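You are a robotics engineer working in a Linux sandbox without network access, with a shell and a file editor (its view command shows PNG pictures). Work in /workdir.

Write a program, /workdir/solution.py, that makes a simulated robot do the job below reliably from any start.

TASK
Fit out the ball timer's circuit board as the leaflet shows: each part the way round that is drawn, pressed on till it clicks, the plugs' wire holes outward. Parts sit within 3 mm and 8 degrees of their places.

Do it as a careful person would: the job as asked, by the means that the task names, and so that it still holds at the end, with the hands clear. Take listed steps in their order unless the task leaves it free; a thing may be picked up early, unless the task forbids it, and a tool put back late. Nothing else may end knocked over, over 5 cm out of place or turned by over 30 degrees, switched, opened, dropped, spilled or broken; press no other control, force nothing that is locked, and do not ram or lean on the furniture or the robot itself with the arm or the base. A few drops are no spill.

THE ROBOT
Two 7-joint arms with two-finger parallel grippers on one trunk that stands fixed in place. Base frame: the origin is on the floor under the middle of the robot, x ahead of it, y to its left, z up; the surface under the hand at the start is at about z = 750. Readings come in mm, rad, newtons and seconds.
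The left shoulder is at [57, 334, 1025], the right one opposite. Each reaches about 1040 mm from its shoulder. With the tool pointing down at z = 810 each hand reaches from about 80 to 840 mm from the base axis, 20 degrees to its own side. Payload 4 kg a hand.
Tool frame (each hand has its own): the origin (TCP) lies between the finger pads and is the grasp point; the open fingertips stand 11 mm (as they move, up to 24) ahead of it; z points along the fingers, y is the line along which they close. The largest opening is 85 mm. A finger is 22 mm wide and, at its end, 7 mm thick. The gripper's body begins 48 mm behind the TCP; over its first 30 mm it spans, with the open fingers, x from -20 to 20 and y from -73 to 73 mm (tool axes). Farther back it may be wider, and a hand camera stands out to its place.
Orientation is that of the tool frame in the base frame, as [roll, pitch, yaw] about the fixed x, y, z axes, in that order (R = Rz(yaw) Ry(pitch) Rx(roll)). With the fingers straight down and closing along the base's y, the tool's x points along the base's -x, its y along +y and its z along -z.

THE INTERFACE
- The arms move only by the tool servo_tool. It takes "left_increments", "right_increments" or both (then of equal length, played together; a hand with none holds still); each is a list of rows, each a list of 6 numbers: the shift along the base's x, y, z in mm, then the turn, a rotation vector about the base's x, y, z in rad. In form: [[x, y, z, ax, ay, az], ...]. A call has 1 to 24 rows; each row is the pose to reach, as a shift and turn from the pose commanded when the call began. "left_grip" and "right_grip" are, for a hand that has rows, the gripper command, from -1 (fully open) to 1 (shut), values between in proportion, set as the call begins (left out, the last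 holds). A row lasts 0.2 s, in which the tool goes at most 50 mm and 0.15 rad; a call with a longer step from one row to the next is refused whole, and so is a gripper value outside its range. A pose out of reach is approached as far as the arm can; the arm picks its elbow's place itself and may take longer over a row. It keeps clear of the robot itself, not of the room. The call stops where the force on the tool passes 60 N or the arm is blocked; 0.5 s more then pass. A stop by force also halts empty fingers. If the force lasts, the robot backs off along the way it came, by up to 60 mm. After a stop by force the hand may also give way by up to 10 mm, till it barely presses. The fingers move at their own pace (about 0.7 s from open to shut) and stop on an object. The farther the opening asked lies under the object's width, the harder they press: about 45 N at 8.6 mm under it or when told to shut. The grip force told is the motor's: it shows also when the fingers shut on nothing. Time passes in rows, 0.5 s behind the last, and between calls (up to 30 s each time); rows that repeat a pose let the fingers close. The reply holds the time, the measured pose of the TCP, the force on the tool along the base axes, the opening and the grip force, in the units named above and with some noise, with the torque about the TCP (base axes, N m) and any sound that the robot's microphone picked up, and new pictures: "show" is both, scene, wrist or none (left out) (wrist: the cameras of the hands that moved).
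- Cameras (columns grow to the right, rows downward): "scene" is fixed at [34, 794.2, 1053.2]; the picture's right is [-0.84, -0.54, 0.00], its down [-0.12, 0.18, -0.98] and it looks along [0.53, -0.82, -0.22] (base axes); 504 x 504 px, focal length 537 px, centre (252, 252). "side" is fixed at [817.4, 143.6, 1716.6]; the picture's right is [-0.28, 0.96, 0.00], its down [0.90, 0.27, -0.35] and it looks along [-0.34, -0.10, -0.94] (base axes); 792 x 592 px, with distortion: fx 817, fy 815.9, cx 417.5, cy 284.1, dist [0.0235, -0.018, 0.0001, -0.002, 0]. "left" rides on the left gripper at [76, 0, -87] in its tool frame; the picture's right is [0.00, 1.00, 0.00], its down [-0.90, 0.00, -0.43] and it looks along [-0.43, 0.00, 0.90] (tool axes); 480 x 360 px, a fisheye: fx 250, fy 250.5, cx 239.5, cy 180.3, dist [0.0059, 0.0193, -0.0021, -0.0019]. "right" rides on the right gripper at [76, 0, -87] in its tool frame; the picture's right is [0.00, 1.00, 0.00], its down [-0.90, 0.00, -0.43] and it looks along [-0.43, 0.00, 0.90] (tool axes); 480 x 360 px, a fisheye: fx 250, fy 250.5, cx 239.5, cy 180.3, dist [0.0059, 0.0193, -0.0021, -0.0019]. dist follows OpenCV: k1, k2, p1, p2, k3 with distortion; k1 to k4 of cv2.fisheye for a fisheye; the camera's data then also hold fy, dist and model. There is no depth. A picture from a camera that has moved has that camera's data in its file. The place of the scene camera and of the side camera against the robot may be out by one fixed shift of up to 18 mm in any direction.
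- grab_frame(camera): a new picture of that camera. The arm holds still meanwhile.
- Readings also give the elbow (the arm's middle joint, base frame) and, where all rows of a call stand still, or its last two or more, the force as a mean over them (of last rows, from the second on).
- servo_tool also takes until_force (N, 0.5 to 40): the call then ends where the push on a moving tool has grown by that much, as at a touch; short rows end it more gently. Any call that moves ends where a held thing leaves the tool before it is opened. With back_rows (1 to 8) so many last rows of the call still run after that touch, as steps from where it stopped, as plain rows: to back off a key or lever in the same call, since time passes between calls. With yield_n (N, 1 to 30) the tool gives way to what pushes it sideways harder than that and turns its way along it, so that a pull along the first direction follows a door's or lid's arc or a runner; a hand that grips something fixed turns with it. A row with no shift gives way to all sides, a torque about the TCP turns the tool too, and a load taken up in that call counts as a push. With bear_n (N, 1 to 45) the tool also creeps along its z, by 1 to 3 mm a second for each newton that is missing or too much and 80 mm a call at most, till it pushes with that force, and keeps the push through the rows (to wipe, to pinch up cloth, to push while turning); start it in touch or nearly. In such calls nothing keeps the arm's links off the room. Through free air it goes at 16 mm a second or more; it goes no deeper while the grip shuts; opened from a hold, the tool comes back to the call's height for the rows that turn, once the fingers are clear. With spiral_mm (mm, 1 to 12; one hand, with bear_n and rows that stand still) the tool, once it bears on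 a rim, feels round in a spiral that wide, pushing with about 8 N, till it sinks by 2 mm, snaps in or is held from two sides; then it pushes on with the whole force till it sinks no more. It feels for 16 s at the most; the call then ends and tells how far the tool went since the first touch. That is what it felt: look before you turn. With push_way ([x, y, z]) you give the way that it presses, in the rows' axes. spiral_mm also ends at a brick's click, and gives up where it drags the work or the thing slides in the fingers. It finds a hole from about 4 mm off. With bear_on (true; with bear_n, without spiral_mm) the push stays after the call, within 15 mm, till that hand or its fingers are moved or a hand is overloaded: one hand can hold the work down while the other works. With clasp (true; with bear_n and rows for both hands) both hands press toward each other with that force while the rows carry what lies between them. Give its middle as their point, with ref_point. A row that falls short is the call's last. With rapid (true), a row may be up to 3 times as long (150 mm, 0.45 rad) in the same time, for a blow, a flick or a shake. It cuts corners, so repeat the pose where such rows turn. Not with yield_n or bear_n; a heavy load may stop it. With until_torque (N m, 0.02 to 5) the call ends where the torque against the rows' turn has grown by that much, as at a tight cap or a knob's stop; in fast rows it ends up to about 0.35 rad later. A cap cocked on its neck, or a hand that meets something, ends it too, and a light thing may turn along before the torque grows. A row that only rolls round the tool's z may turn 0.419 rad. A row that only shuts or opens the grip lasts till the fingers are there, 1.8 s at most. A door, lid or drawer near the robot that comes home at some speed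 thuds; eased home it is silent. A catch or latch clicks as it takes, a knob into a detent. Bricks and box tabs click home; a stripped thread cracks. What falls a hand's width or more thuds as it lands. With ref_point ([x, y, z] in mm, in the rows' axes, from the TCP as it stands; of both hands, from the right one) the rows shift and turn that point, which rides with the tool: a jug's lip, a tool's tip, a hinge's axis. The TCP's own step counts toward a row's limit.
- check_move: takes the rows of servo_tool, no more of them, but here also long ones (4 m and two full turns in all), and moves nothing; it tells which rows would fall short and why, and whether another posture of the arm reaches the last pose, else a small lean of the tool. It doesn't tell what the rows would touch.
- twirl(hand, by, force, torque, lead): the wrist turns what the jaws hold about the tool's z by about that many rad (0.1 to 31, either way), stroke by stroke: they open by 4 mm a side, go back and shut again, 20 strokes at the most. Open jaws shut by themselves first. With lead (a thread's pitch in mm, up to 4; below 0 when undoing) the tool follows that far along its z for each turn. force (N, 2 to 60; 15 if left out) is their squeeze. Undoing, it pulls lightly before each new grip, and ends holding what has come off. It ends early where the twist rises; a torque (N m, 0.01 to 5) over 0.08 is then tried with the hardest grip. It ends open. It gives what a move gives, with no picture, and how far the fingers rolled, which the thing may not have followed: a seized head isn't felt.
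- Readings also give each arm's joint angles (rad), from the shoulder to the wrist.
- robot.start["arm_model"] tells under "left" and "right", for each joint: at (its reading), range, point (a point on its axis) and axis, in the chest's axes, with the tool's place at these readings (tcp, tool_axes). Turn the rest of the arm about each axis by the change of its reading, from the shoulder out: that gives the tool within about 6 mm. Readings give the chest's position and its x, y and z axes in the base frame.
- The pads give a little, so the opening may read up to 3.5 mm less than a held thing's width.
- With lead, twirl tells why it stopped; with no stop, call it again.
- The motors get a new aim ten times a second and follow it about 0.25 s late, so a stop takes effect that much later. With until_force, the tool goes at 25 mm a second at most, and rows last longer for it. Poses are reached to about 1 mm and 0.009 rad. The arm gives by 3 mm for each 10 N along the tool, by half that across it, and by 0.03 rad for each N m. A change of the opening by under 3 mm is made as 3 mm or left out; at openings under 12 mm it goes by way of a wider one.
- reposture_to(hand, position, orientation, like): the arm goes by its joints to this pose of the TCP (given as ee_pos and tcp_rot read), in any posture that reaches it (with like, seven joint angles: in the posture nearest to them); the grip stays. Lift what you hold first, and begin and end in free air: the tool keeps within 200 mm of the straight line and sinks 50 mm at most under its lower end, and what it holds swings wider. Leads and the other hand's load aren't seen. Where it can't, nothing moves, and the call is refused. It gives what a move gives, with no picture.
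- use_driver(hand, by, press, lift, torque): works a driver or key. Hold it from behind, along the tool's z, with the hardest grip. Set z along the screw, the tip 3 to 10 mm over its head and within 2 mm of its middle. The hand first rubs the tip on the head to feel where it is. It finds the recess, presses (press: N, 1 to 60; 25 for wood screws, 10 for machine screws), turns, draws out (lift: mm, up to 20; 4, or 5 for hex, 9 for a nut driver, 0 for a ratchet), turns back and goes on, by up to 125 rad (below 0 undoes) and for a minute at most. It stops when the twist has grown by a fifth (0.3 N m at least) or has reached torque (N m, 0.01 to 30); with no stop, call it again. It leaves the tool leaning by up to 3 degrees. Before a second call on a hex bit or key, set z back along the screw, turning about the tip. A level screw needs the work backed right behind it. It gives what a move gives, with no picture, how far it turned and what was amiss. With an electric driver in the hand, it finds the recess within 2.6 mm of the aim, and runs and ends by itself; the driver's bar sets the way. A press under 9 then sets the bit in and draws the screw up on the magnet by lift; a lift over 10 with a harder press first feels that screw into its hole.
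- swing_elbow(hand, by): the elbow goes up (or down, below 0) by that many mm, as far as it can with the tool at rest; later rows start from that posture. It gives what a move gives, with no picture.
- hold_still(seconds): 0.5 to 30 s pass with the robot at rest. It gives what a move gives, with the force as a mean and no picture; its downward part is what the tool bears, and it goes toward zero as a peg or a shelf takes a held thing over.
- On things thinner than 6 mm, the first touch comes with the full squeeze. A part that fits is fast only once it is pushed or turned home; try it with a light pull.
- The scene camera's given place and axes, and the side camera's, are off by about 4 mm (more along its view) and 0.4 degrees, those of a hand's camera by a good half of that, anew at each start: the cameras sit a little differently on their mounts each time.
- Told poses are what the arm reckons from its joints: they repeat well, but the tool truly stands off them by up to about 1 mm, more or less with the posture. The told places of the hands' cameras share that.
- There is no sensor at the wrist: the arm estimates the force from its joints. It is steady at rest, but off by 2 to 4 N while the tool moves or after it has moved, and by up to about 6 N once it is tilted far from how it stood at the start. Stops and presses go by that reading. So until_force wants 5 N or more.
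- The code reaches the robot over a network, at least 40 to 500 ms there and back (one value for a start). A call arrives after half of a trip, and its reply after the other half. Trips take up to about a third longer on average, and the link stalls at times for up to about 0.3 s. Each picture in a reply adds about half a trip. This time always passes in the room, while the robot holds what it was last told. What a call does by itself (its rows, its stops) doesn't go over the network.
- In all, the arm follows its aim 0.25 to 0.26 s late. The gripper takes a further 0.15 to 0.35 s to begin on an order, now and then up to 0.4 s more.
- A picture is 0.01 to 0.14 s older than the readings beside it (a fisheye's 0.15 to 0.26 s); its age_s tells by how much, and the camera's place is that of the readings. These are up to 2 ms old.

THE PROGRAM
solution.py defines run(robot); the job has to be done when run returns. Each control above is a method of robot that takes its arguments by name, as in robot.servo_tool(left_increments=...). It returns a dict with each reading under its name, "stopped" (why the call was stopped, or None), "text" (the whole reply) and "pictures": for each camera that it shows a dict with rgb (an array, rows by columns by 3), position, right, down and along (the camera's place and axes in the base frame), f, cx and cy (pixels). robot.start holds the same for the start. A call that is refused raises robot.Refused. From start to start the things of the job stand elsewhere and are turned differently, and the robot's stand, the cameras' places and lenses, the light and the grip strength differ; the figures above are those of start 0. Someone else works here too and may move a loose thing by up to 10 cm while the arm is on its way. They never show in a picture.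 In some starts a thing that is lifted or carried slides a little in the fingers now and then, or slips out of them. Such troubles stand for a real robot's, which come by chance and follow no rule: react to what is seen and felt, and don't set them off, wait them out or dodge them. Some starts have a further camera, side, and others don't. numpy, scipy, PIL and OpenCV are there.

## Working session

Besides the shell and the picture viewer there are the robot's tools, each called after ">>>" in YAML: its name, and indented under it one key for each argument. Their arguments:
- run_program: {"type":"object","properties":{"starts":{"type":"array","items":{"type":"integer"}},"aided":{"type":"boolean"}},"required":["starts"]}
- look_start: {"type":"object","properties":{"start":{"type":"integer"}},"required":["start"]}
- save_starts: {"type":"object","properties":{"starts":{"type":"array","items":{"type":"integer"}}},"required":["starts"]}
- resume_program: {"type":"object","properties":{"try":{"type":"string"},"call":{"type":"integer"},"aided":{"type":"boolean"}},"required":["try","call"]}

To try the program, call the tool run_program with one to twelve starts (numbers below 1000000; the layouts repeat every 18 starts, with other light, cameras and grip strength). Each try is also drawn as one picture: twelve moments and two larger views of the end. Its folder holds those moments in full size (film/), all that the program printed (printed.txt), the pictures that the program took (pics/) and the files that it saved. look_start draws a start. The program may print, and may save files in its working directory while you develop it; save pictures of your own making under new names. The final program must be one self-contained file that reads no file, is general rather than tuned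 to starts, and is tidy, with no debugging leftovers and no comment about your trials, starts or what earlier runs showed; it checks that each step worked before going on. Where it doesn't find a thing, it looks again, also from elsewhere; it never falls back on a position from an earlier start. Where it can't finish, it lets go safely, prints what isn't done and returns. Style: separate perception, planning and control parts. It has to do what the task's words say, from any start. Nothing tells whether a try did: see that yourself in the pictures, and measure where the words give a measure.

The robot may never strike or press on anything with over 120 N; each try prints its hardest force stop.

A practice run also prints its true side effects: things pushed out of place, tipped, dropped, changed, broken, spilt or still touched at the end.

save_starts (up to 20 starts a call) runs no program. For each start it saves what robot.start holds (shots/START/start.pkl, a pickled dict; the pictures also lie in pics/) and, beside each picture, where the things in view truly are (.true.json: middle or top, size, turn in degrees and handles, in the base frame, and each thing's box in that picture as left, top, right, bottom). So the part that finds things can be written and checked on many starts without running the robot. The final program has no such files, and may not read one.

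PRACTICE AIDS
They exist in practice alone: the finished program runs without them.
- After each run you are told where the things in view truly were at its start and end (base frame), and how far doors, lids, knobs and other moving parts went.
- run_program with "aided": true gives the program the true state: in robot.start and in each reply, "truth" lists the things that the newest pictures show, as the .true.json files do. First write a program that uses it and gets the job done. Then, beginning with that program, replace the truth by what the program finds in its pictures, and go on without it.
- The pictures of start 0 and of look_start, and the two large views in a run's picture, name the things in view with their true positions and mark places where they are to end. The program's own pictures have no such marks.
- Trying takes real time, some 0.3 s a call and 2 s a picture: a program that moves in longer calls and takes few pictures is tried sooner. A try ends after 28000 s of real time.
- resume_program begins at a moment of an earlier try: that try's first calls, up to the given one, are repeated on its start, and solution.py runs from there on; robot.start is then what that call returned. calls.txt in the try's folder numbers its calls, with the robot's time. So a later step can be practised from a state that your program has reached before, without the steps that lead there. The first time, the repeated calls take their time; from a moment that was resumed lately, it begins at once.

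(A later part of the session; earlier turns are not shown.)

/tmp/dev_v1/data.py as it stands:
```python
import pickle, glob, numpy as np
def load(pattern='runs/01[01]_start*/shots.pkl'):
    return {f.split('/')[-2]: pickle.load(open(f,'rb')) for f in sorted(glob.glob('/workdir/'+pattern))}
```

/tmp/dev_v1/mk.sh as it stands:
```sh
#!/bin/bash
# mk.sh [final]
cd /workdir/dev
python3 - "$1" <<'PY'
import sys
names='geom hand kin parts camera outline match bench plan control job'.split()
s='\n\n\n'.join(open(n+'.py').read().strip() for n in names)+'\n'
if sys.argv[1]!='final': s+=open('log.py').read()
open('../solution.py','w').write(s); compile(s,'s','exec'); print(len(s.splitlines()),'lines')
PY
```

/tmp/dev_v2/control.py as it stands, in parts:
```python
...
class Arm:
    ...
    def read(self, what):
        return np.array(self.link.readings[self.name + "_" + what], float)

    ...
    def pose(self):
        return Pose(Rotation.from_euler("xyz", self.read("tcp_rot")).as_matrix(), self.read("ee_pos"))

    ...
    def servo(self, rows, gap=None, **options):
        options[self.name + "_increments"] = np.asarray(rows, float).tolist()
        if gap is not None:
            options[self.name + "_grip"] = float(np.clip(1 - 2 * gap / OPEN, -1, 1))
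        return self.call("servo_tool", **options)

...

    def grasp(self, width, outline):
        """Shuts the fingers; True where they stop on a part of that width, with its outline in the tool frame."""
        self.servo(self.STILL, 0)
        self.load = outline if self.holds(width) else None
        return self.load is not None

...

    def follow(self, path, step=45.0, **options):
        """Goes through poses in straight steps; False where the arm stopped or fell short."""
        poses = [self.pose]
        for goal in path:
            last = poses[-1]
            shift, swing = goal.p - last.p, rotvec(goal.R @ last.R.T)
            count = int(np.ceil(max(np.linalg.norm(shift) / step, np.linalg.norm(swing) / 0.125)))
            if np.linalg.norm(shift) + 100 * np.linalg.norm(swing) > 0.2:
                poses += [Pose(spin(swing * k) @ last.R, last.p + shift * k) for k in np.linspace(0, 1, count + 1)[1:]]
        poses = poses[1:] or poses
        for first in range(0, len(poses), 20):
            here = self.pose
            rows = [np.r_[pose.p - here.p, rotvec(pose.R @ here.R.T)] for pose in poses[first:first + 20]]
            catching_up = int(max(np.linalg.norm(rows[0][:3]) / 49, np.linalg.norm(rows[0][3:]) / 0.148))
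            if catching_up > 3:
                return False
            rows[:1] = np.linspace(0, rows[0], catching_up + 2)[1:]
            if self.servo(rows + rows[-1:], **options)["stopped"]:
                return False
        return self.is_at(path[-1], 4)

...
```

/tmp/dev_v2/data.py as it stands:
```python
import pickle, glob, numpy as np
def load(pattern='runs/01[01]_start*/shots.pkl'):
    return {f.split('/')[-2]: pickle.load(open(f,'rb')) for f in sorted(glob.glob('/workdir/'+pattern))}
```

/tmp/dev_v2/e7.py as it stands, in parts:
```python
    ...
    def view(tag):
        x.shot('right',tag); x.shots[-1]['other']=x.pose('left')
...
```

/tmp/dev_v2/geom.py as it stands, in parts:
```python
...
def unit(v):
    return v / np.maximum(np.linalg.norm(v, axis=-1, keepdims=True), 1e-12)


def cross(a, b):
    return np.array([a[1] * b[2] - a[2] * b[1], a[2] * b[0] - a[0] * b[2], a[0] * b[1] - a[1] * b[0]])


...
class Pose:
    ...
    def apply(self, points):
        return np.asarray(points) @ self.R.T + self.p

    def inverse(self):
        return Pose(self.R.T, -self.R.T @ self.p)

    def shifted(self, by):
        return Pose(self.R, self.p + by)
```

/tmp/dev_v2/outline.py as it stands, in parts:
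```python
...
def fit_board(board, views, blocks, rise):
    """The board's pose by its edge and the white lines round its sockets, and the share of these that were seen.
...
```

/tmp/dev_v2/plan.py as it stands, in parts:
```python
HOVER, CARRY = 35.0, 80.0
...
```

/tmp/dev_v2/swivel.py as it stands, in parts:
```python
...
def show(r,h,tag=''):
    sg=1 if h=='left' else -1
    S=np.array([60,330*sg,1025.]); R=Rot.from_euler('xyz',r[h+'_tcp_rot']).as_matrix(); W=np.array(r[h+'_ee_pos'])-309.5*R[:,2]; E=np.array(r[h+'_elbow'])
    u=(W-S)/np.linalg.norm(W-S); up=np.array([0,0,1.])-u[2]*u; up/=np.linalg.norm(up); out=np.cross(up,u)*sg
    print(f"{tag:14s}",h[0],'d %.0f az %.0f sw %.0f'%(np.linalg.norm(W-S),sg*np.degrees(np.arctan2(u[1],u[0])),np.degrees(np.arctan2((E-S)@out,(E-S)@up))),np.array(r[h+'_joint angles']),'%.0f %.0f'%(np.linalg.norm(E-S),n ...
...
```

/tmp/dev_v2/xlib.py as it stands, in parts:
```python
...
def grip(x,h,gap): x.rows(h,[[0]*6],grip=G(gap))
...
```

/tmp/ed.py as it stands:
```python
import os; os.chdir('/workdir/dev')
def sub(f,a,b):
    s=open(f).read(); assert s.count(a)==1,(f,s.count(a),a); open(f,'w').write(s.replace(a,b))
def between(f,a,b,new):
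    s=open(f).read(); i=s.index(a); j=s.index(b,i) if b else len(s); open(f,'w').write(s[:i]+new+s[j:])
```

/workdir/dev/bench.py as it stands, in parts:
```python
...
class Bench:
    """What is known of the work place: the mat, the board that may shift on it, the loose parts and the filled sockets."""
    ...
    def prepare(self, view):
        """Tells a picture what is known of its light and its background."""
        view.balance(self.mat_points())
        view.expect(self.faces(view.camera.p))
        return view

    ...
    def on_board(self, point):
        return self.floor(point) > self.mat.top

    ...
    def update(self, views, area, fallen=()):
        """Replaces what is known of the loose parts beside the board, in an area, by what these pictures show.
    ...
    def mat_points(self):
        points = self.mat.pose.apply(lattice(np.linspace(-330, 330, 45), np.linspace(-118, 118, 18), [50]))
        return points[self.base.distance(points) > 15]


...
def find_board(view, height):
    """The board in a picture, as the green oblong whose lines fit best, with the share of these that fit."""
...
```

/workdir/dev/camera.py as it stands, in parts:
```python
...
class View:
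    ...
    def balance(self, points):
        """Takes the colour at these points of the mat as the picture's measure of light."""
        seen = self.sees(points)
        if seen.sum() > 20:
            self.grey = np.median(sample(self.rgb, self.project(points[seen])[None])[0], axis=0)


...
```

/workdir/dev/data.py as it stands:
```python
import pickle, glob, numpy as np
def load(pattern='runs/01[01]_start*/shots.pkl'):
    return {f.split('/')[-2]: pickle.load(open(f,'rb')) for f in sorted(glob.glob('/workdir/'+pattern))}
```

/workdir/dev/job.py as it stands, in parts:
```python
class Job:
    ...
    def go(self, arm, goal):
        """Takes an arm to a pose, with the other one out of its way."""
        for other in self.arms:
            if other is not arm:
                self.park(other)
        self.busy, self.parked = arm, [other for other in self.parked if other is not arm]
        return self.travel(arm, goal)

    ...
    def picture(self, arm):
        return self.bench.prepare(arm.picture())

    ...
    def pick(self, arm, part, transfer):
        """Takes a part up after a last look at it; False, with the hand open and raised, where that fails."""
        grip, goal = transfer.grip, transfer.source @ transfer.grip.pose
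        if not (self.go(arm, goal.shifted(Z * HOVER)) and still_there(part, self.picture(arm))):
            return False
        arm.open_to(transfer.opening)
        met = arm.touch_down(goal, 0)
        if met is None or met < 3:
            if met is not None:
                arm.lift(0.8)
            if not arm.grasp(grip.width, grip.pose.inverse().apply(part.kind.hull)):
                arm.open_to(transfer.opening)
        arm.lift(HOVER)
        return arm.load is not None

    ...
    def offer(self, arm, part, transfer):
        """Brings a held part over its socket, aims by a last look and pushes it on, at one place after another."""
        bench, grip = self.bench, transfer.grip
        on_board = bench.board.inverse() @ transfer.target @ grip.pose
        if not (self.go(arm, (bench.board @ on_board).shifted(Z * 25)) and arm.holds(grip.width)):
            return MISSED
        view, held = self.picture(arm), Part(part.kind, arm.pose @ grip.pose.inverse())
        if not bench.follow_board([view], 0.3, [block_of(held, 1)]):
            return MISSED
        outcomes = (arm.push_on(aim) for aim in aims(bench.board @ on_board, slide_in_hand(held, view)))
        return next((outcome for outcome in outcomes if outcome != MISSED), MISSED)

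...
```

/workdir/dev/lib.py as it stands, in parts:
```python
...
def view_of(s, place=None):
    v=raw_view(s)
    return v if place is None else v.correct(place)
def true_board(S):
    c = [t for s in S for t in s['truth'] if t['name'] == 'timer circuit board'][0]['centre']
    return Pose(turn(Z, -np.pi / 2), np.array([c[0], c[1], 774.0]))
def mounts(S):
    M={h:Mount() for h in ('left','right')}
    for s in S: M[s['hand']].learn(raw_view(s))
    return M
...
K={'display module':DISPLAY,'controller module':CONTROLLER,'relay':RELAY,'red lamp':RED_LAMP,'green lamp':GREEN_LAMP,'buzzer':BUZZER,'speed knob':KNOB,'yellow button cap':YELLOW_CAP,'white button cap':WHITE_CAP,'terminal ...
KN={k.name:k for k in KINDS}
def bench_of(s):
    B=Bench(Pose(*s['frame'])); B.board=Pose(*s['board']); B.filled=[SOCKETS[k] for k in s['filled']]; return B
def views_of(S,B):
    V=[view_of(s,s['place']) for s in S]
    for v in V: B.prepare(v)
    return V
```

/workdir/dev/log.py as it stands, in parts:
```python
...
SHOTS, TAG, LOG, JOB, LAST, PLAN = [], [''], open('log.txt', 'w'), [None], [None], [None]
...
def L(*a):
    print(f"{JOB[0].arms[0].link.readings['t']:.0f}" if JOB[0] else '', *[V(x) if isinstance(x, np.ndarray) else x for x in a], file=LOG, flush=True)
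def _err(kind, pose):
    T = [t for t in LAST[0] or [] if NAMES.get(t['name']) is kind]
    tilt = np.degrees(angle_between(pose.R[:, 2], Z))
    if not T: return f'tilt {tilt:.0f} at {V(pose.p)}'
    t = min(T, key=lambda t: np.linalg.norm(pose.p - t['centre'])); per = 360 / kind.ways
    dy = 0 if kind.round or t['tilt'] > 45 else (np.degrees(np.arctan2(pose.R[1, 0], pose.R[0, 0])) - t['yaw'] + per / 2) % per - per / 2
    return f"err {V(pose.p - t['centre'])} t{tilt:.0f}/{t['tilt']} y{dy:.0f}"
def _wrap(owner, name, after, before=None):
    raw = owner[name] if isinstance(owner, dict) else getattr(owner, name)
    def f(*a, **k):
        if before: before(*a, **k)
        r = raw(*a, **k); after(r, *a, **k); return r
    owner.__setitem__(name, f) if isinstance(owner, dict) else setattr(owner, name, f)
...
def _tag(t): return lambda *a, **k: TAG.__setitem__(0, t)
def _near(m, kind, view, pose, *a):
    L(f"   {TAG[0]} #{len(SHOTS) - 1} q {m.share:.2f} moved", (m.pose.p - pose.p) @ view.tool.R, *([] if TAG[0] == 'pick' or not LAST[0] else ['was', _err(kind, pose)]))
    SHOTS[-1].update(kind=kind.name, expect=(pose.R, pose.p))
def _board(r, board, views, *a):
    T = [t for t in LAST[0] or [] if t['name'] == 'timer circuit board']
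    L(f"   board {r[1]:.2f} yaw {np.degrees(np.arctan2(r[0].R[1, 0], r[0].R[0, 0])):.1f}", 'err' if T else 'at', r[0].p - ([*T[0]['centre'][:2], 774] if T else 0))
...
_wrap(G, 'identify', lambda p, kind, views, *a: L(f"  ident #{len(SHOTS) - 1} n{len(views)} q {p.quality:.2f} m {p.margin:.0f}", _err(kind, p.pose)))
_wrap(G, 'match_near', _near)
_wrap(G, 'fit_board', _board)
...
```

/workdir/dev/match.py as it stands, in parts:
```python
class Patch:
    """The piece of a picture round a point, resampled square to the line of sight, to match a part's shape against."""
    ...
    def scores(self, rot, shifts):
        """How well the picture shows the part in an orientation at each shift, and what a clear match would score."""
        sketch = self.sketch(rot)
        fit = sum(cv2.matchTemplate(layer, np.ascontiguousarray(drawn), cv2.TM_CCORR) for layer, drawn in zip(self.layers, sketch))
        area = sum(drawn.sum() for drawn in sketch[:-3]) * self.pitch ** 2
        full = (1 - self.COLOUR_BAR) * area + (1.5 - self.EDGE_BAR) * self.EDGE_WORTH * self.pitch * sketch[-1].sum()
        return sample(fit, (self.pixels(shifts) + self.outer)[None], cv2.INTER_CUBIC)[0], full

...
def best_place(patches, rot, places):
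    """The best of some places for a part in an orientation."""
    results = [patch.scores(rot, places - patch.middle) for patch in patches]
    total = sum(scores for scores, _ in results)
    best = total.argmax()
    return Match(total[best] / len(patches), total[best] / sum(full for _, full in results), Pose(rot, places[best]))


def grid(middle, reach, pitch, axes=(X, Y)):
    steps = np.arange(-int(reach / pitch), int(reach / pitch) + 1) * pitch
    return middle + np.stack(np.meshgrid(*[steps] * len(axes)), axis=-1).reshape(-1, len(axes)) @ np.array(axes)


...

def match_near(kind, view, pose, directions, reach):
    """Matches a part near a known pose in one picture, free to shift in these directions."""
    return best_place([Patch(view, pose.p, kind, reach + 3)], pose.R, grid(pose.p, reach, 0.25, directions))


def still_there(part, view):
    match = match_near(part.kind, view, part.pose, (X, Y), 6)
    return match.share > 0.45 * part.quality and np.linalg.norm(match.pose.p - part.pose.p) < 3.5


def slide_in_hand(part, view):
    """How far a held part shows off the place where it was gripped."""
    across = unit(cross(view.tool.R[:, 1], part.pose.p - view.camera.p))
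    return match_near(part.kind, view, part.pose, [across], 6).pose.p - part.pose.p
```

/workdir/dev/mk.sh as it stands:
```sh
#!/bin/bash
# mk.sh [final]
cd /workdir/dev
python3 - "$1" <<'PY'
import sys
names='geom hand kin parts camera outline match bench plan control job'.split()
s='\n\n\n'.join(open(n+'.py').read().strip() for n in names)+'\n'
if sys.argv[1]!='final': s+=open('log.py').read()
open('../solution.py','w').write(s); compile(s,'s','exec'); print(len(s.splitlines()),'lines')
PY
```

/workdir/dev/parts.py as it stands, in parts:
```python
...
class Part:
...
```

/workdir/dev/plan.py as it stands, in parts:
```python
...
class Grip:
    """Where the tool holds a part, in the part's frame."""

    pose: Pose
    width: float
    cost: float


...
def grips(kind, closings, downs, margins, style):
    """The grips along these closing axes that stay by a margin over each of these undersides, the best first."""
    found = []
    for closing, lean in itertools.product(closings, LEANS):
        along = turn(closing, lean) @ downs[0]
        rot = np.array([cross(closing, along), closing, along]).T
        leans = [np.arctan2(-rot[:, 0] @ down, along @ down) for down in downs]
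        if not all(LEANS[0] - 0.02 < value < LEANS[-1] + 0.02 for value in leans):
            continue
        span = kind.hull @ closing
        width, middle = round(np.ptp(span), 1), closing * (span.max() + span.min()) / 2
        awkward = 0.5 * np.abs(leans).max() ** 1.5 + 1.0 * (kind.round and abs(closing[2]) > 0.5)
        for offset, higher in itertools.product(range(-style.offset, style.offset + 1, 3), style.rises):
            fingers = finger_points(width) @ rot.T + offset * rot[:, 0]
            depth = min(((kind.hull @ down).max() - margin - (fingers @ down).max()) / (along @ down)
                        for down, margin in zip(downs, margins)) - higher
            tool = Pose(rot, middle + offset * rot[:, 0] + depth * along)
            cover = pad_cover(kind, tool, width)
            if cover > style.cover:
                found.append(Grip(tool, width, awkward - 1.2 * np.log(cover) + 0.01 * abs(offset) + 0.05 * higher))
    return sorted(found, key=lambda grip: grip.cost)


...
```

```bash
cat > /tmp/e.py <<'E'
exec(open('/tmp/ed.py').read())
sub('plan.py','''    """Where the tool holds a part, in the part's frame."""

    pose: Pose
    width: float
    cost: float
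''','''    """Where the tool holds a part, in the part's frame; its width between the pads, and that once they have squared it."""

    pose: Pose
    width: float
    squared: float
    cost: float
''')
sub('plan.py','''        awkward = 0.5 *''','''        squared = min(width, kind.size[np.abs(closing).argmax()])
        awkward = 0.5 *''')
sub('plan.py','''                found.append(Grip(tool, width, awkward - 1.2 * np.log(cover) + 0.01 * abs(offset) + 0.05 * higher))''',
'''                cost = awkward - 1.2 * np.log(cover) + 0.01 * abs(offset) + 0.05 * higher
                found.append(Grip(tool, width, squared, cost))''')
between('control.py','    def grasp(','    def follow(','''    def grasp(self, kind, grip):
        """Shuts the fingers; True where they stop on a part as wide as that grip expects."""
        self.servo(self.STILL, 0)
        self.load = grip.pose.inverse().apply(kind.hull) if self.holds(grip) else None
        return self.load is not None

    def holds(self, grip):
        return grip.squared - 3.5 < self.gap < grip.width + 3.5 and self.read("grip_force") > 5

''')
sub('job.py','arm.grasp(grip.width, grip.pose.inverse().apply(part.kind.hull))','arm.grasp(part.kind, grip)')
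sub('job.py','arm.holds(grip.width)','arm.holds(grip)')
E
python3 /tmp/e.py
cat > /tmp/s1.py <<'E'
import sys; sys.path.insert(0,'/workdir/dev')
from lib import *
for f in sys.argv[1:]:
    S=pickle.load(open(f'/workdir/runs/{f}/shots.pkl','rb')); o=[]; q=[]
    for k,s in enumerate(S):
        if s['tag']=='seat' and 'expect' in s and s['truth']:
            kind=KN[s['kind']]; B=bench_of(s); pose=Pose(*s['expect'])
            T=[t for t in s['truth'] if K.get(t['name']) is kind]
            if not T: continue
            c=min((np.array(t['centre'],float) for t in T),key=lambda c:np.linalg.norm(c-pose.p))
            v=view_of(s,s['place']); v.balance(B.mat_points()); a=slide_in_hand(Part(kind,pose),v)
            v=views_of([s],B)[0]; b=slide_in_hand(Part(kind,pose),v)
            al=unit(cross(v.tool.R[:,1],Z))
            o.append(f'{kind.name[:4]} {(c-pose.p)@al:.1f}|{a@al:.1f}|{b@al:.1f}')
        if s['tag']=='pick' and 'expect' in s and s['truth']:
            kind=KN[s['kind']]; B=bench_of(s); pose=Pose(*s['expect'])
            v=views_of([s],B)[0]; m=match_near(kind,v,pose,(X,Y),6)
            if m.share<0.45 or np.linalg.norm(m.pose.p-pose.p)>2: q.append(f"{kind.name[:4]}{'B' if B.on_board(pose.p) else ''} {m.share:.2f} {np.linalg.norm(m.pose.p-pose.p):.1f}")
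    print(f[-2:],'; '.join(o)); print('   pick',*q)
E
cd /workdir/dev; python3 /tmp/s1.py 014_start38 014_start41 014_start44 014_start48 021_start27 021_start28
```

```text
38 disp 0.5|0.2|0.0; cont 0.2|0.0|0.2; rela 0.9|0.8|0.6; rela 1.3|0.6|0.4; red  0.1|-0.2|-0.2; gree -0.2|0.2|0.2; spee -0.1|-0.4|-0.4; buzz 1.3|-0.2|-0.5; yell 1.8|1.0|0.0; whit 0.5|0.4|0.6; term 1.5|-0.2|-0.2; term 1.6|0.2|-0.2
   pick
41 disp -0.1|-0.2|-0.2; cont -0.4|-0.7|-1.0; rela -0.5|0.4|0.4; rela 0.2|0.4|0.4; red  -0.4|0.9|0.6; gree -0.1|0.0|-0.5; spee -1.5|-0.9|-0.7; buzz -0.3|0.0|0.5; yell -0.2|0.6|0.6; whit 0.7|0.2|0.2; term -0.8|0.0|0.0; term 0.6|0.4|0.2
   pick red  0.87 2.0
44 disp 0.4|-0.5|-0.5; cont 0.7|-0.5|-0.5; rela 1.6|1.0|0.7; rela -1.3|-0.5|-0.5; red  0.0|-0.7|-1.0; gree 0.5|-0.7|4.8; gree 0.8|-0.7|-0.7; spee 1.5|0.7|0.9; spee 0.8|0.7|0.9; buzz 1.4|0.7|0.4; yell -0.3|-0.6|-0.6; whit -1.8|-0.6|-1.2; term -0.1|-0.5|-0.7; term -1.4|-0.9|-0.5
   pick buzz 0.37 0.9
48 disp 1.6|0.2|0.2; cont 1.5|1.3|1.3; rela -0.0|-0.2|-0.2; rela 1.9|-1.0|-0.9; red  1.3|1.0|0.7; gree 1.1|0.7|0.7; spee 0.7|0.2|0.2; buzz -0.1|-0.9|-1.1; yell 0.6|-1.2|-1.6; whit -1.7|-0.5|-0.5; term 0.4|-0.2|-0.2; term -0.3|5.4|0.9
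   pick termB 0.02 2.5
27 disp -0.7|-0.9|-0.9; cont -0.5|0.2|0.2; rela -0.3|-0.2|-0.5; rela 0.1|0.2|0.2; red  0.2|0.2|-0.2; gree -0.5|-1.0|4.3; spee 1.2|0.7|0.7; buzz 1.2|0.2|-0.2; yell 1.2|0.8|0.8; term 0.3|0.2|0.0; term -0.5|-0.2|-0.7
   pick dispB 0.42 0.7 greeB 0.43 0.6
28 disp -1.5|-0.7|-0.7; cont 1.0|0.4|0.4; rela 1.0|0.2|0.1; rela 0.8|-0.2|-0.2; red  0.9|-0.6|-0.6; spee 1.6|0.0|0.7; spee -0.1|-1.8|-1.8; spee 3.4|2.5|2.5; spee 1.6|-0.4|-0.4; spee -0.1|0.2|0.2; spee -0.6|-2.2|-2.0; spee 2.6|1.8|1.8; buzz -0.6|-0.2|-0.4; yell 0.9|0.4|0.2; whit -0.8|-0.2|0.0; term 2.0|1.4|1.2; term 0.1|-0.5|-0.7; gree 0.2|0.3|-1.2; spee 1.1|1.5|1.5; spee 0.4|1.1|0.7; spee 2.4|1.1|1.3; spee 2.9|0.4|0.7; spee -1.2|-2.6|-3.9; spee -0.2|-1.1|-1.1; spee 0.9|-1.3|-1.3; spee -1.4|-2.6|-4.2
   pick dispB 0.32 0.4 contB 0.44 0.6 red  0.79 2.3 speeB 0.14 2.0 spee -0.47 8.3 spee 0.46 3.3 buzzB 0.33 0.4 whitB 0.26 0.4 greeB 0.18 1.0 spee 0.43 1.0 spee 0.53 3.3 spee 0.53 3.5 spee 0.56 2.1 spee 0.54 3.3
```

```bash
cat > /tmp/s2.py <<'E'
import sys; sys.path.insert(0,'/workdir/dev')
from lib import *
ims=[]
for f in sys.argv[1:]:
    S=pickle.load(open(f'/workdir/runs/{f}/shots.pkl','rb'))
    for k,s in enumerate(S):
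        if s['tag']=='seat' and 'expect' in s and s['kind'] in('green lamp','terminal plug'):
            kind=KN[s['kind']]; B=bench_of(s); pose=Pose(*s['expect'])
            out=[]
            for bd in (0,1):
                v=view_of(s,s['place']); v.balance(B.mat_points())
                if bd: B.prepare(v)
                across = unit(cross(v.tool.R[:, 1], pose.p - v.camera.p))
                P=Patch(v,pose.p,kind,9); sh=np.arange(-6,6.1,1)[:,None]*across
                sc,full=P.scores(pose.R,sh); out.append(' '.join(f'{x:3.0f}' for x in 100*sc/full))
            print(f[-2:],k,kind.name[:5],out[0],'\n           ',out[1])
            ims.append(cv2.resize(np.clip(P.rgb,0,255).astype(np.uint8),(260,260),interpolation=cv2.INTER_CUBIC))
while len(ims)%5: ims.append(0*ims[0])
cv2.imwrite('/tmp/v.png',np.vstack([np.hstack(ims[i:i+5]) for i in range(0,len(ims),5)])[...,::-1])
E
cd /workdir/dev; python3 /tmp/s2.py 014_start44 014_start48 021_start27
```

```text
44 46 green  24  26  27  29  24  27  28  33  20  11   7   6   8 
              6   7   6   3  -0   1   3   5   1  -7  -8  -9  -7
44 57 green  24  25  26  28  25  29  33  35  22  13  10   9  11 
              4   5   4   1   0   2   5   8   2  -4  -4  -6  -5
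44 94 termi  37  36  34  40  38  34  45  47  34  28  30  25  27 
              3   4   5   8  10  11  20  24  16  11  11   7   6
44 98 termi  40  36  34  33  34  35  40  52  50  46  41  38  32 
              2   5   5   7   9  11  16  18  18  17  16  16  15
48 54 green  14  20  20  22  31  43  37  25  22  24  15   7  -0 
             -3  -2  -2  -2   3   7   4   0  -3  -5  -8 -11 -14
48 74 termi  36  39  37  36  30  34  45  39  29  26  29  26  26 
             -1   1   3   4   4   8  16  15  11   8  10   8   8
48 126 termi  42  33  24  25  30  39  41  35  27  20  18  19  20 
              2  -0  -5  -2   3  10   8   9   5  -0  -2  -3   0
27 126 green  23  27  27  30  25  28  28  36  26  15  12  10  10 
              6   7   6   3  -0  -1   2   6   4  -5  -7  -8  -8
27 262 termi  23  22  20  25  36  42  48  31  24  19  16  20  20 
            -10 -10 -10  -4   2   5   7   5   1  -2  -3  -4  -2
27 288 termi  38  30  26  27  33  38  43  39  28  23  19  20  23 
              1  -3  -4  -0   9  10  10  13   5   3  -0  -1   2
```

View /tmp/v.png

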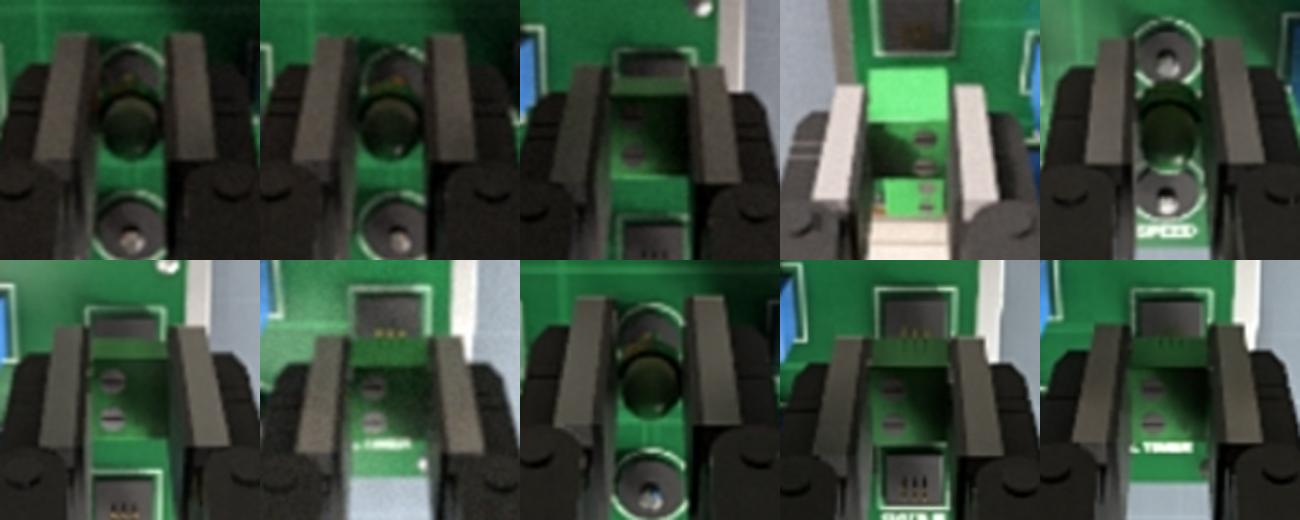

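```bash
cat > /tmp/e.py <<'E'
exec(open('/tmp/ed.py').read())
between('match.py','def match_near(',None,'''def still_there(part, view):
    match = best_place([Patch(view, part.pose.p, part.kind, 9)], part.pose.R, grid(part.pose.p, 6, 0.25))
    return match.share > 0.45 * part.quality and np.linalg.norm(match.pose.p - part.pose.p) < 3.5


def slide_in_hand(part, view):
    """How far a held part shows off the place where it was gripped; the farther, the more clearly it has to show."""
    slides = grid(0 * Z, 6, 0.25, [unit(cross(view.tool.R[:, 1], part.pose.p - view.camera.p))])
    scores, full = Patch(view, part.pose.p, part.kind, 9).scores(part.pose.R, slides)
    return slides[np.argmax(scores / full - 0.015 * np.linalg.norm(slides, axis=1))]
''')
sub('job.py','''        if not (self.go(arm, goal.shifted(Z * HOVER)) and still_there(part, self.picture(arm))):
            return False
''','''        if not self.go(arm, goal.shifted(Z * HOVER)):
            return False
        if not (self.bench.on_board(part.pose.p) or still_there(part, self.picture(arm))):
            return False
''')
between('log.py','def _near(','def _board(','''def _still(r, part, view):
    m = best_place([Patch(view, part.pose.p, part.kind, 9)], part.pose.R, grid(part.pose.p, 6, 0.25))
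    L(f"   pick #{len(SHOTS) - 1} {r} q {m.share:.2f} moved", (m.pose.p - part.pose.p)[:2])
    SHOTS[-1].update(kind=part.kind.name, expect=(part.pose.R, part.pose.p))
def _slide(r, part, view):
    L(f"   seat #{len(SHOTS) - 1} slide", r @ view.tool.R, *(['was', _err(part.kind, part.pose)] if LAST[0] else []))
    SHOTS[-1].update(kind=part.kind.name, expect=(part.pose.R, part.pose.p))
''')
sub('log.py',"_wrap(G, 'match_near', _near)","_wrap(G, 'still_there', _still)\n_wrap(G, 'slide_in_hand', _slide)")
E
python3 /tmp/e.py
cat > /tmp/c1.py <<'E'
import sys; sys.path.insert(0,'/workdir/dev')
from lib import *
for f in sorted(sum([glob.glob('/workdir/runs/'+a+'/shots.pkl') for a in sys.argv[1:]],[])):
    S=pickle.load(open(f,'rb')); n=[k for k,s in enumerate(S) if s['tag']=='survey'][0]
    S=[s for s in S if s['tag'] in ('find','','survey')][:7]; TB=true_board(S); M=mounts(S); t0=time.time()
    s=[s for s in S if s['tag'] in('find','')][-1]
    B,sh=find_board(view_of(s,M[s['hand']].place),774); print(f.split('/')[-2][4:],round(sh,2),end=' ')
    bench=Bench(B); V=[view_of(s,M[s['hand']].place) for s in S if s['tag']=='survey']
    for w in V: bench.prepare(w)
    B,sh=fit_board(B,V,[],4); bench=Bench(B); print(B.p-TB.p,round(sh,2),end=' ')
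    bench.update(V,bench.PARTS_AREA); P=bench.loose
    T={tuple(t['centre']):K[t['name']] for s in S if s['tag']=='survey' for t in s['truth'] if t['name'] in K}
    ok=[];bad=[]
    for p in P:
        m=[c for c,k in T.items() if k is p.kind and np.linalg.norm(p.pose.p-c)<8]
        if m: ok.append(f'{p.kind.name[:3]}{p.quality:.2f}') if p.quality<.45 else 0; T.pop(m[0])
        else: bad.append(f'{p.kind.name[:5]}{p.quality:.2f}')
    print(f'{time.time()-t0:.0f}s weak',*ok,'FALSE',*bad,'MISSED',[(k.name,c) for c,k in T.items()],flush=True)
E
cd /workdir/dev; python3 /tmp/c1.py '01[0-4]_*' '021_*' & python3 /tmp/p1.py > /tmp/p1.out; wait; cut -c1-260 /tmp/p1.out
```

```text
start19 0.89 [0.31 1.11 0.72] 0.86 18s weak dis0.30 FALSE MISSED []
start26 0.72 [ 0.59 -1.29  1.22] 0.75 20s weak dis0.39 con0.40 buz0.20 FALSE MISSED []
start20 0.89 [ 0.66  0.62 -0.62] 0.77 16s weak FALSE MISSED []
start21 0.85 [0.58 0.62 1.4 ] 0.78 18s weak ter0.35 buz0.43 FALSE MISSED []
start23 0.86 [1.35 0.88 0.22] 0.83 18s weak FALSE contr0.13 MISSED []
start24 0.88 [ 1.54  0.51 -0.66] 0.83 16s weak dis0.43 con0.43 gre0.22 FALSE MISSED []
start25 0.88 [-0.16  0.25 -0.07] 0.83 10s weak dis0.42 whi0.38 gre0.18 FALSE MISSED []
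start30 0.84 [0.31 0.6  0.19] 0.76 9s weak FALSE contr0.21 green0.46 MISSED [('terminal plug', (601.0, -295.0, 758.0))]
start32 0.9 [-0.29 -0.98  0.73] 0.77 8s weak dis0.37 whi0.41 buz0.33 FALSE MISSED []
start33 0.89 [ 0.7  -0.14  3.24] 0.74 8s weak dis0.34 FALSE MISSED []
start0 0.89 [ 0.11 -0.76 -1.97] 0.74 9s weak dis0.40 FALSE MISSED []
start1 0.85 [1.34 0.27 0.04] 0.88 10s weak dis0.32 FALSE displ0.13 MISSED []
start22 0.9 [0.31 0.01 0.47] 0.86 10s weak con0.39 FALSE MISSED []
start39 0.83 [-0.5  -0.79 -0.73] 0.9 9s weak rel0.41 ter0.44 buz0.41 FALSE speed0.53 displ0.12 MISSED []
start38 0.83 [ 0.99 -0.08  2.75] 0.82 9s weak dis0.44 con0.44 FALSE contr0.19 MISSED []
start41 0.81 [-1.47  0.38  0.57] 0.61 10s weak gre0.45 FALSE MISSED []
start44 0.86 [ 1.21 -0.01 -0.05] 0.84 9s weak dis0.36 con0.34 buz0.19 FALSE MISSED []
start48 0.82 [0.11 0.71 1.23] 0.8 9s weak dis0.43 con0.44 FALSE green0.48 MISSED [('terminal plug', (601.0, -295.0, 758.0))]
start27 0.71 [0.24 0.38 0.07] 0.91 9s weak con0.42 FALSE displ0.36 contr0.42 contr0.32 buzze0.15 MISSED []
start28 0.86 [0.9  0.5  0.25] 0.88 10s weak dis0.41 rel0.44 buz0.45 FALSE buzze0.29 buzze0.24 MISSED []
0 [640.  60.] 5s RED:L0>0/w13+16/c2.5 L58>-33/w13+16/c2.4/cov0.62/f5 L-0>0/w13+16/c0.5 | GREE:L58>-33/w13+16/c2.4/cov0.62/f5 L-0>0/w13+16/c0.5 | YELL:L-10>-10/w13+16/c1.6
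1 [690. -90.] 11s DISP:L0>0/w50+16/c1.3 R10>10/w50+16/c0.9 | RED:L-0>-0/w13+16/c2.6 L58>-33/w13+16/c2.4/cov0.62/f5 R10>10/w13+16/c0.8 | GREE:R0>0/w13+16/c2.4 R58>-33/w13+16/c2.3/cov0.62/f5 R-0>0/w13+16/c0.5
2 [ 690. -140.] 7s RED:R0>0/w13+16/c2.4 R58>-33/w13+16/c2.2/cov0.62/f5 R-0>0/w13+16/c0.5 | GREE:R-0>-0/w13+16/c2.4 L58>-33/w13+16/c2.3/cov0.62/f5 R-0>0/w13+16/c0.6 | WHIT:L-20>50/w13+8/c2.9/cov0.31/f-0 R-0>0/w13+16/c0.6
3 [790.  60.] 30s CONT:R40>40/w45+16/c1.9 | RED:L0>0/w13+16/c2.4 L58>-33/w13+16/c2.2/cov0.62/f5 L-30>-30/w13+16/c1.0 | GREE:R-10>-10/w13+16/c2.5 R58>-33/w13+16/c2.2/cov0.62/f5 L20>20/w13+16/c1.0 | GATE:L0>0/w15+16/c1.2 L-30>-30/w15+16/c1.0 | GATE:R-10>-10/w15+
4 [690.  10.] 6s RED:L0>0/w13+16/c2.4 L58>-33/w13+16/c2.2/cov0.62/f5 L-10>-10/w13+16/c0.8 | GREE:R0>0/w13+16/c2.4 R58>-33/w13+16/c2.3/cov0.62/f5 R-10>-10/w13+16/c0.7
5 [740.  10.] 10s CONT:R20>20/w45+16/c1.5 | RED:L0>0/w13+16/c2.9 L58>-33/w13+16/c2.4/cov0.62/f5 L20>20/w13+16/c0.9 | GREE:R-10>-10/w13+16/c3.9 R58>-33/w13+16/c2.5/cov0.62/f5 R-20>-20/w13+16/c0.9
6 [640.  60.] 5s RED:L-0>-0/w13+16/c2.5 R58>-33/w13+16/c2.4/cov0.62/f5 L-0>0/w13+16/c0.6
7 [640. -40.] 5s RED:L-10>-10/w13+16/c2.5 R58>-33/w13+16/c2.4/cov0.62/f5 R-0>0/w13+16/c0.5 | GREE:R0>0/w21+16/c3.3 R58>-33/w13+16/c2.2/cov0.62/f5 R-0>0/w13+16/c0.5
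8 [790. -90.] 31s DISP:L10>10/w50+16/c2.5 R30>30/w50+16/c1.6 | CONT:R20>20/w45+16/c1.3 | RED:L0>0/w13+16/c2.7 L58>-33/w13+16/c2.3/cov0.62/f5 R-30>-30/w13+16/c1.2 | GREE:R0>0/w13+16/c2.3 R58>-33/w13+16/c2.2/cov0.62/f5 R20>20/w13+16/c0.9 | BUZZ:R58>-17/w16+16/c1
9 [740.  10.] 7s LIFT:R0>0/w19+16/c0.8 R-10>-10/w19+16/c0.5 | RED:R0>0/w13+16/c2.3 R58>-33/w13+16/c2.3/cov0.62/f5 R-20>-20/w13+16/c1.0 | GREE:R58>-33/w13+16/c2.4/cov0.62/f5 R-20>-20/w13+16/c0.9
10 [740.  10.] 3s RED:L0>0/w13+16/c2.4 L58>-33/w13+16/c2.2/cov0.62/f5 L20>20/w13+16/c0.9 | GREE:R58>-33/w13+16/c2.3/cov0.62/f5 R-20>-20/w13+16/c0.9
11 [740.  10.] 11s DISP:L0>0/w20+16/c1.6 L20>20/w50+16/c1.1 | CONT:R-20>-20/w45+16/c1.6 | RED:R10>10/w13+16/c2.3 R58>-33/w13+16/c2.2/cov0.62/f5 R-20>-20/w13+16/c1.0 | GREE:R0>0/w13+16/c2.3 R58>-33/w13+16/c2.2/cov0.62/f5 R-20>-20/w13+16/c0.9
12 [740.  60.] 4s RED:L-0>-0/w13+16/c2.5 R58>-33/w13+16/c2.4/cov0.62/f5 L20>20/w13+16/c1.0 | GREE:L58>-33/w13+16/c2.3/cov0.62/f5 L10>10/w13+16/c0.7 | GATE:R0>0/w15+12/c2.2 R30>-42/w16+16/c1.6/cov0.51/f-0 R10>10/w15+16/c0.6
13 [640.  10.] 3s RED:R10>10/w13+8/c3.1 R58>-33/w13+16/c2.3/cov0.62/f5 R-0>0/w13+16/c0.7 | GREE:L-0>-0/w13+16/c2.6 R58>-33/w13+16/c2.5/cov0.62/f5 R-0>0/w13+16/c0.5
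14 [690.  10.] 3s CONT:R0>0/w18+16/c0.9 L0>0/w45+16/c0.5 | RED:L0>0/w13+16/c2.4 L58>-33/w13+16/c2.3/cov0.62/f5 L-10>-10/w13+16/c0.8 | GREE:L45>-46/w13+16/c3.3/cov0.23/f5 L-10>-10/w13+16/c0.7
15 [690. -40.] 3s RED:L-10>-10/w13+16/c2.5 L58>-33/w13+16/c2.2/cov0.62/f5 R10>10/w13+16/c0.8 | GREE:L0>0/w13+16/c2.4 L58>-33/w13+16/c2.3/cov0.62/f5 R-0>0/w13+16/c0.7
16 [690.  60.] 3s RED:L0>0/w13+16/c2.4 L58>-33/w13+16/c2.3/cov0.62/f5 L10>10/w13+16/c0.7 | GREE:L0>0/w13+16/c2.3 L58>-33/w13+16/c2.2/cov0.62/f5 L-0>0/w13+16/c0.5
17 [740.  10.] 6s DISP:L-10>-10/w50+16/c1.3 | CONT:R20>20/w45+16/c1.5 | RED:R0>0/w13+16/c2.3 R58>-33/w13+16/c2.2/cov0.62/f5 R-20>-20/w13+16/c1.0 | GREE:R0>0/w13+16/c2.3 R58>-33/w13+16/c2.2/cov0.62/f5 R-20>-20/w13+16/c0.9
```

```bash
cd /workdir/dev; ./mk.sh
```

```text
1779 lines
```

>>> run_program:
  starts: [42,43,47,52]
  aided: true

```text
start 42: the program ran to its end; ended at 810 s after 419 calls; force stops 0; side effects: none; picture: runs/022_start42/film.png
truly, at the start (base frame, mm): display module middle [520.0, 333.0, 765.0], turned -121.0 degrees; controller module middle [550.0, -277.0, 764.0], turned 114.0 degrees; relay middle [630.0, -193.0, 765.0], turned 122.0 degrees; relay middle [552.0, -6.0, 765.0], turned -70.0 degrees; red lamp middle [502.0, 380.0, 763.0], turned 32.0 degrees; green lamp middle [599.0, -295.0, 760.0], turned -99.0 degrees; buzzer middle [611.0, 189.0, 763.0], turned 86.0 degrees; speed knob middle [571.0, 337.0, 765.0], turned -97.0 degrees; yellow button cap middle [619.0, 250.0, 762.0], turned -69.0 degrees; white button cap middle [470.0, 23.0, 762.0], turned -24.0 degrees; terminal plug middle [485.0, -100.0, 764.0], turned 124.0 degrees; terminal plug middle [555.0, 32.0, 764.0], turned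 9.0 degrees; grey work board middle [590.0, 60.0, 753.0], turned -90.0 degrees; timer circuit board middle [640.0, 60.0, 770.0], turned -90.0 degrees; ctrl key middle [815.0, 540.0, 854.0], slid to -0.0 (shut 0.0, open 2.0); fn key middle [827.0, 523.0, 854.0], slid to -0.0 (shut 0.0, open 2.0)
truly, at the end (base frame, mm): display module middle [676.0, 112.0, 786.0], turned -90.0 degrees; controller module middle [638.0, 112.0, 784.0], turned -91.0 degrees; relay middle [640.0, 20.0, 785.0], turned -90.0 degrees; relay middle [676.0, 20.0, 785.0], turned -89.0 degrees; red lamp middle [676.0, 58.0, 787.0], turned -109.0 degrees; green lamp middle [640.0, 58.0, 787.0], turned -173.0 degrees; buzzer middle [603.0, 18.0, 783.0], turned 43.0 degrees; speed knob middle [603.0, 58.0, 786.0], turned 88.0 degrees; yellow button cap middle [603.0, 130.0, 782.0], turned -89.0 degrees; white button cap middle [603.0, 96.0, 782.0], turned -90.0 degrees; terminal plug middle [628.0, -18.0, 784.0], turned -90.0 degrees; terminal plug middle [670.0, -18.0, 784.0], turned -90.0 degrees
truly, parts that move: ctrl key slides from 0 (shut) to 2 (open) mm: -0 at the start, -0 to -0 on the way, -0 at the end; fn key slides from 0 (shut) to 2 (open) mm: -0 at the start, -0 to -0 on the way, -0 at the end; alt key slides from 0 (shut) to 2 (open) mm: -0 at the start, -0 to -0 on the way, -0 at the end; left shift key slides from 0 (shut) to 2 (open) mm: -0 at the start, -0 to -0 on the way, -0 at the end; carrying handle turns from 0 (shut) to 90 (open) degrees: 0 at the start, 0 to 0 on the way, 0 at the end; caps key slides from 0 (shut) to 2 (open) mm: -0 at the start, -0 to -0 on the way, -0 at the end; H key slides from 0 (shut) to 2 (open) mm: -0 at the start, -0 to -0 on the way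, -0 at the end; J key slides from 0 (shut) to 2 (open) mm: -0 at the start, -0 to -0 on the way, -0 at the end
All parts are fitted.

start 43: the program ran to its end; ended at 1144 s after 505 calls; force stops 0; side effects: none; picture: runs/022_start43/film.png
truly, at the start (base frame, mm): display module middle [560.0, 279.0, 765.0], turned -84.0 degrees; controller module middle [619.0, -282.0, 764.0], turned 116.0 degrees; relay middle [479.0, -191.0, 765.0], turned 6.0 degrees; relay middle [520.0, -302.0, 765.0], turned -94.0 degrees; red lamp middle [704.0, 173.0, 763.0], turned 5.0 degrees; green lamp middle [540.0, -394.0, 756.0], turned -6.0 degrees; buzzer middle [601.0, -178.0, 763.0], turned -5.0 degrees; speed knob middle [668.0, 222.0, 765.0], turned -14.0 degrees; yellow button cap middle [546.0, 62.0, 762.0], turned 78.0 degrees; white button cap middle [623.0, 315.0, 755.0], turned -114.0 degrees; terminal plug middle [671.0, -334.0, 764.0], turned 158.0 degrees; terminal plug middle [670.0, -300.0, 764.0], turned 72.0 degrees; grey work board middle [590.0, -40.0, 753.0], turned -90.0 degrees; timer circuit board middle [640.0, -40.0, 770.0], turned -90.0 degrees; fn key middle [827.0, 423.0, 854.0], slid to -0.0 (shut 0.0, open 2.0); alt key middle [839.0, 406.0, 854.0], slid to -0.0 (shut 0.0, open 2.0)
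truly, at the end (base frame, mm): display module middle [676.0, 12.0, 786.0], turned -90.0 degrees; controller module middle [638.0, 13.0, 784.0], turned -90.0 degrees; relay middle [640.0, -80.0, 785.0], turned -90.0 degrees; relay middle [676.0, -80.0, 785.0], turned -89.0 degrees; red lamp middle [676.0, -42.0, 787.0], turned 50.0 degrees; green lamp middle [640.0, -42.0, 787.0], turned -41.0 degrees; buzzer middle [603.0, -82.0, 783.0], turned 105.0 degrees; speed knob middle [603.0, -42.0, 786.0], turned 48.0 degrees; yellow button cap middle [603.0, 30.0, 782.0], turned -90.0 degrees; white button cap middle [603.0, -4.0, 782.0], turned 180.0 degrees; terminal plug middle [628.0, -118.0, 784.0], turned -90.0 degrees; terminal plug middle [670.0, -118.0, 784.0], turned -90.0 degrees; cardboard sheet middle [570.0, 682.0, 751.0], turned -82.0 degrees
truly, parts that move: fn key slides from 0 (shut) to 2 (open) mm: -0 at the start, -0 to -0 on the way, -0 at the end; alt key slides from 0 (shut) to 2 (open) mm: -0 at the start, -0 to -0 on the way, -0 at the end; Z key slides from 0 (shut) to 2 (open) mm: -0 at the start, -0 to -0 on the way, -0 at the end; space key slides from 0 (shut) to 2 (open) mm: -0 at the start, -0 to -0 on the way, -0 at the end; ctrl key slides from 0 (shut) to 2 (open) mm: -0 at the start, -0 to -0 on the way, -0 at the end; left shift key slides from 0 (shut) to 2 (open) mm: -0 at the start, -0 to -0 on the way, -0 at the end; carrying handle turns from 0 (shut) to 90 (open) degrees: 0 at the start, 0 to 0 on the way, 0 at the end; F key slides from 0 (shut) to 2 (open) mm: -0 at the start, -0 to -0 on the way, -0 at the end
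All parts are fitted.

start 47: the program ran to its end; ended at 1108 s after 502 calls; force stops 0; side effects: none; picture: runs/022_start47/film.png
truly, at the start (base frame, mm): display module middle [726.0, 312.0, 765.0], turned 116.0 degrees; controller module middle [715.0, -203.0, 764.0], turned 34.0 degrees; relay middle [723.0, -309.0, 765.0], turned 179.0 degrees; relay middle [650.0, -161.0, 765.0], turned -34.0 degrees; red lamp middle [638.0, 73.0, 763.0], turned 64.0 degrees; green lamp middle [619.0, -245.0, 763.0], turned 16.0 degrees; buzzer middle [711.0, 240.0, 763.0], turned 15.0 degrees; speed knob middle [673.0, 249.0, 765.0], turned -132.0 degrees; yellow button cap middle [638.0, 180.0, 762.0], turned 45.0 degrees; white button cap middle [633.0, 316.0, 762.0], turned 21.0 degrees; terminal plug middle [666.0, -306.0, 764.0], turned -17.0 degrees; terminal plug middle [656.0, -207.0, 764.0], turned -136.0 degrees; grey work board middle [740.0, 10.0, 753.0], turned -90.0 degrees; timer circuit board middle [790.0, 10.0, 770.0], turned -90.0 degrees
truly, at the end (base frame, mm): display module middle [826.0, 62.0, 786.0], turned -90.0 degrees; controller module middle [788.0, 62.0, 784.0], turned -90.0 degrees; relay middle [826.0, -30.0, 785.0], turned -90.0 degrees; relay middle [790.0, -30.0, 785.0], turned -89.0 degrees; red lamp middle [827.0, 8.0, 787.0], turned 111.0 degrees; green lamp middle [791.0, 8.0, 787.0], turned 137.0 degrees; buzzer middle [753.0, -32.0, 783.0], turned 116.0 degrees; speed knob middle [754.0, 8.0, 786.0], turned -77.0 degrees; yellow button cap middle [753.0, 80.0, 782.0], turned 180.0 degrees; white button cap middle [753.0, 46.0, 782.0], turned -89.0 degrees; terminal plug middle [778.0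, -68.0, 784.0], turned -90.0 degrees; terminal plug middle [820.0, -68.0, 784.0], turned -90.0 degrees
truly, parts that move: carrying handle turns from 0 (shut) to 90 (open) degrees: 0 at the start, 0 to 0 on the way, 0 at the end; up arrow key slides from 0 (shut) to 2 (open) mm: -0 at the start, -0 to -0 on the way, -0 at the end; ctrl key slides from 0 (shut) to 2 (open) mm: -0 at the start, -0 to -0 on the way, -0 at the end; fn key slides from 0 (shut) to 2 (open) mm: -0 at the start, -0 to -0 on the way, -0 at the end; alt key slides from 0 (shut) to 2 (open) mm: -0 at the start, -0 to -0 on the way, -0 at the end; left shift key slides from 0 (shut) to 2 (open) mm: -0 at the start, -0 to -0 on the way, -0 at the end
All parts are fitted.

start 52: the program ran to its end; ended at 843 s after 409 calls; force stops 0; side effects: none; picture: runs/022_start52/film.png
truly, at the start (base frame, mm): display module middle [531.0, 129.0, 765.0], turned 96.0 degrees; controller module middle [578.0, 58.0, 764.0], turned -24.0 degrees; relay middle [533.0, -213.0, 765.0], turned 140.0 degrees; relay middle [637.0, -147.0, 765.0], turned 149.0 degrees; red lamp middle [714.0, 306.0, 763.0], turned 67.0 degrees; green lamp middle [594.0, -75.0, 763.0], turned -125.0 degrees; buzzer middle [672.0, 248.0, 763.0], turned -160.0 degrees; speed knob middle [743.0, 265.0, 765.0], turned -169.0 degrees; yellow button cap middle [554.0, 242.0, 762.0], turned -170.0 degrees; white button cap middle [573.0, -22.0, 762.0], turned -155.0 degrees; terminal plug middle [646.0, -72.0, 764.0], turned -1.0 degrees; terminal plug middle [539.0, -180.0, 764.0], turned 92.0 degrees; grey work board middle [640.0, 60.0, 753.0], turned -90.0 degrees; timer circuit board middle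 [690.0, 60.0, 770.0], turned -90.0 degrees
truly, at the end (base frame, mm): display module middle [726.0, 112.0, 786.0], turned -90.0 degrees; controller module middle [688.0, 112.0, 784.0], turned -90.0 degrees; relay middle [690.0, 20.0, 785.0], turned -90.0 degrees; relay middle [726.0, 20.0, 785.0], turned -90.0 degrees; red lamp middle [726.0, 58.0, 787.0], turned -72.0 degrees; green lamp middle [690.0, 58.0, 787.0], turned -74.0 degrees; buzzer middle [653.0, 18.0, 783.0], turned 6.0 degrees; speed knob middle [653.0, 58.0, 786.0], turned 156.0 degrees; yellow button cap middle [653.0, 130.0, 782.0], turned -89.0 degrees; white button cap middle [653.0, 96.0, 782.0], turned 0.0 degrees; terminal plug middle [678.0, -18.0, 784.0], turned -90.0 degrees; terminal plug middle [720.0, -18.0, 784.0], turned -90.0 degrees
truly, parts that move: alt key slides from 0 (shut) to 2 (open) mm: -0 at the start, -0 to -0 on the way, -0 at the end; space key slides from 0 (shut) to 2 (open) mm: -0 at the start, -0 to -0 on the way, -0 at the end; C key slides from 0 (shut) to 2 (open) mm: -0 at the start, -0 to -0 on the way, -0 at the end; carrying handle turns from 0 (shut) to 90 (open) degrees: 0 at the start, 0 to 0 on the way, 0 at the end; ctrl key slides from 0 (shut) to 2 (open) mm: -0 at the start, -0 to -0 on the way, -0 at the end; fn key slides from 0 (shut) to 2 (open) mm: -0 at the start, -0 to -0 on the way, -0 at the end; left shift key slides from 0 (shut) to 2 (open) mm: -0 at the start, -0 to -0 on the way, -0 at the end; right arrow key slides from 0 (shut) to 2 (open) mm: -0 at the start, -0 to -0 on the way, -0 at the end
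All parts are fitted.
```

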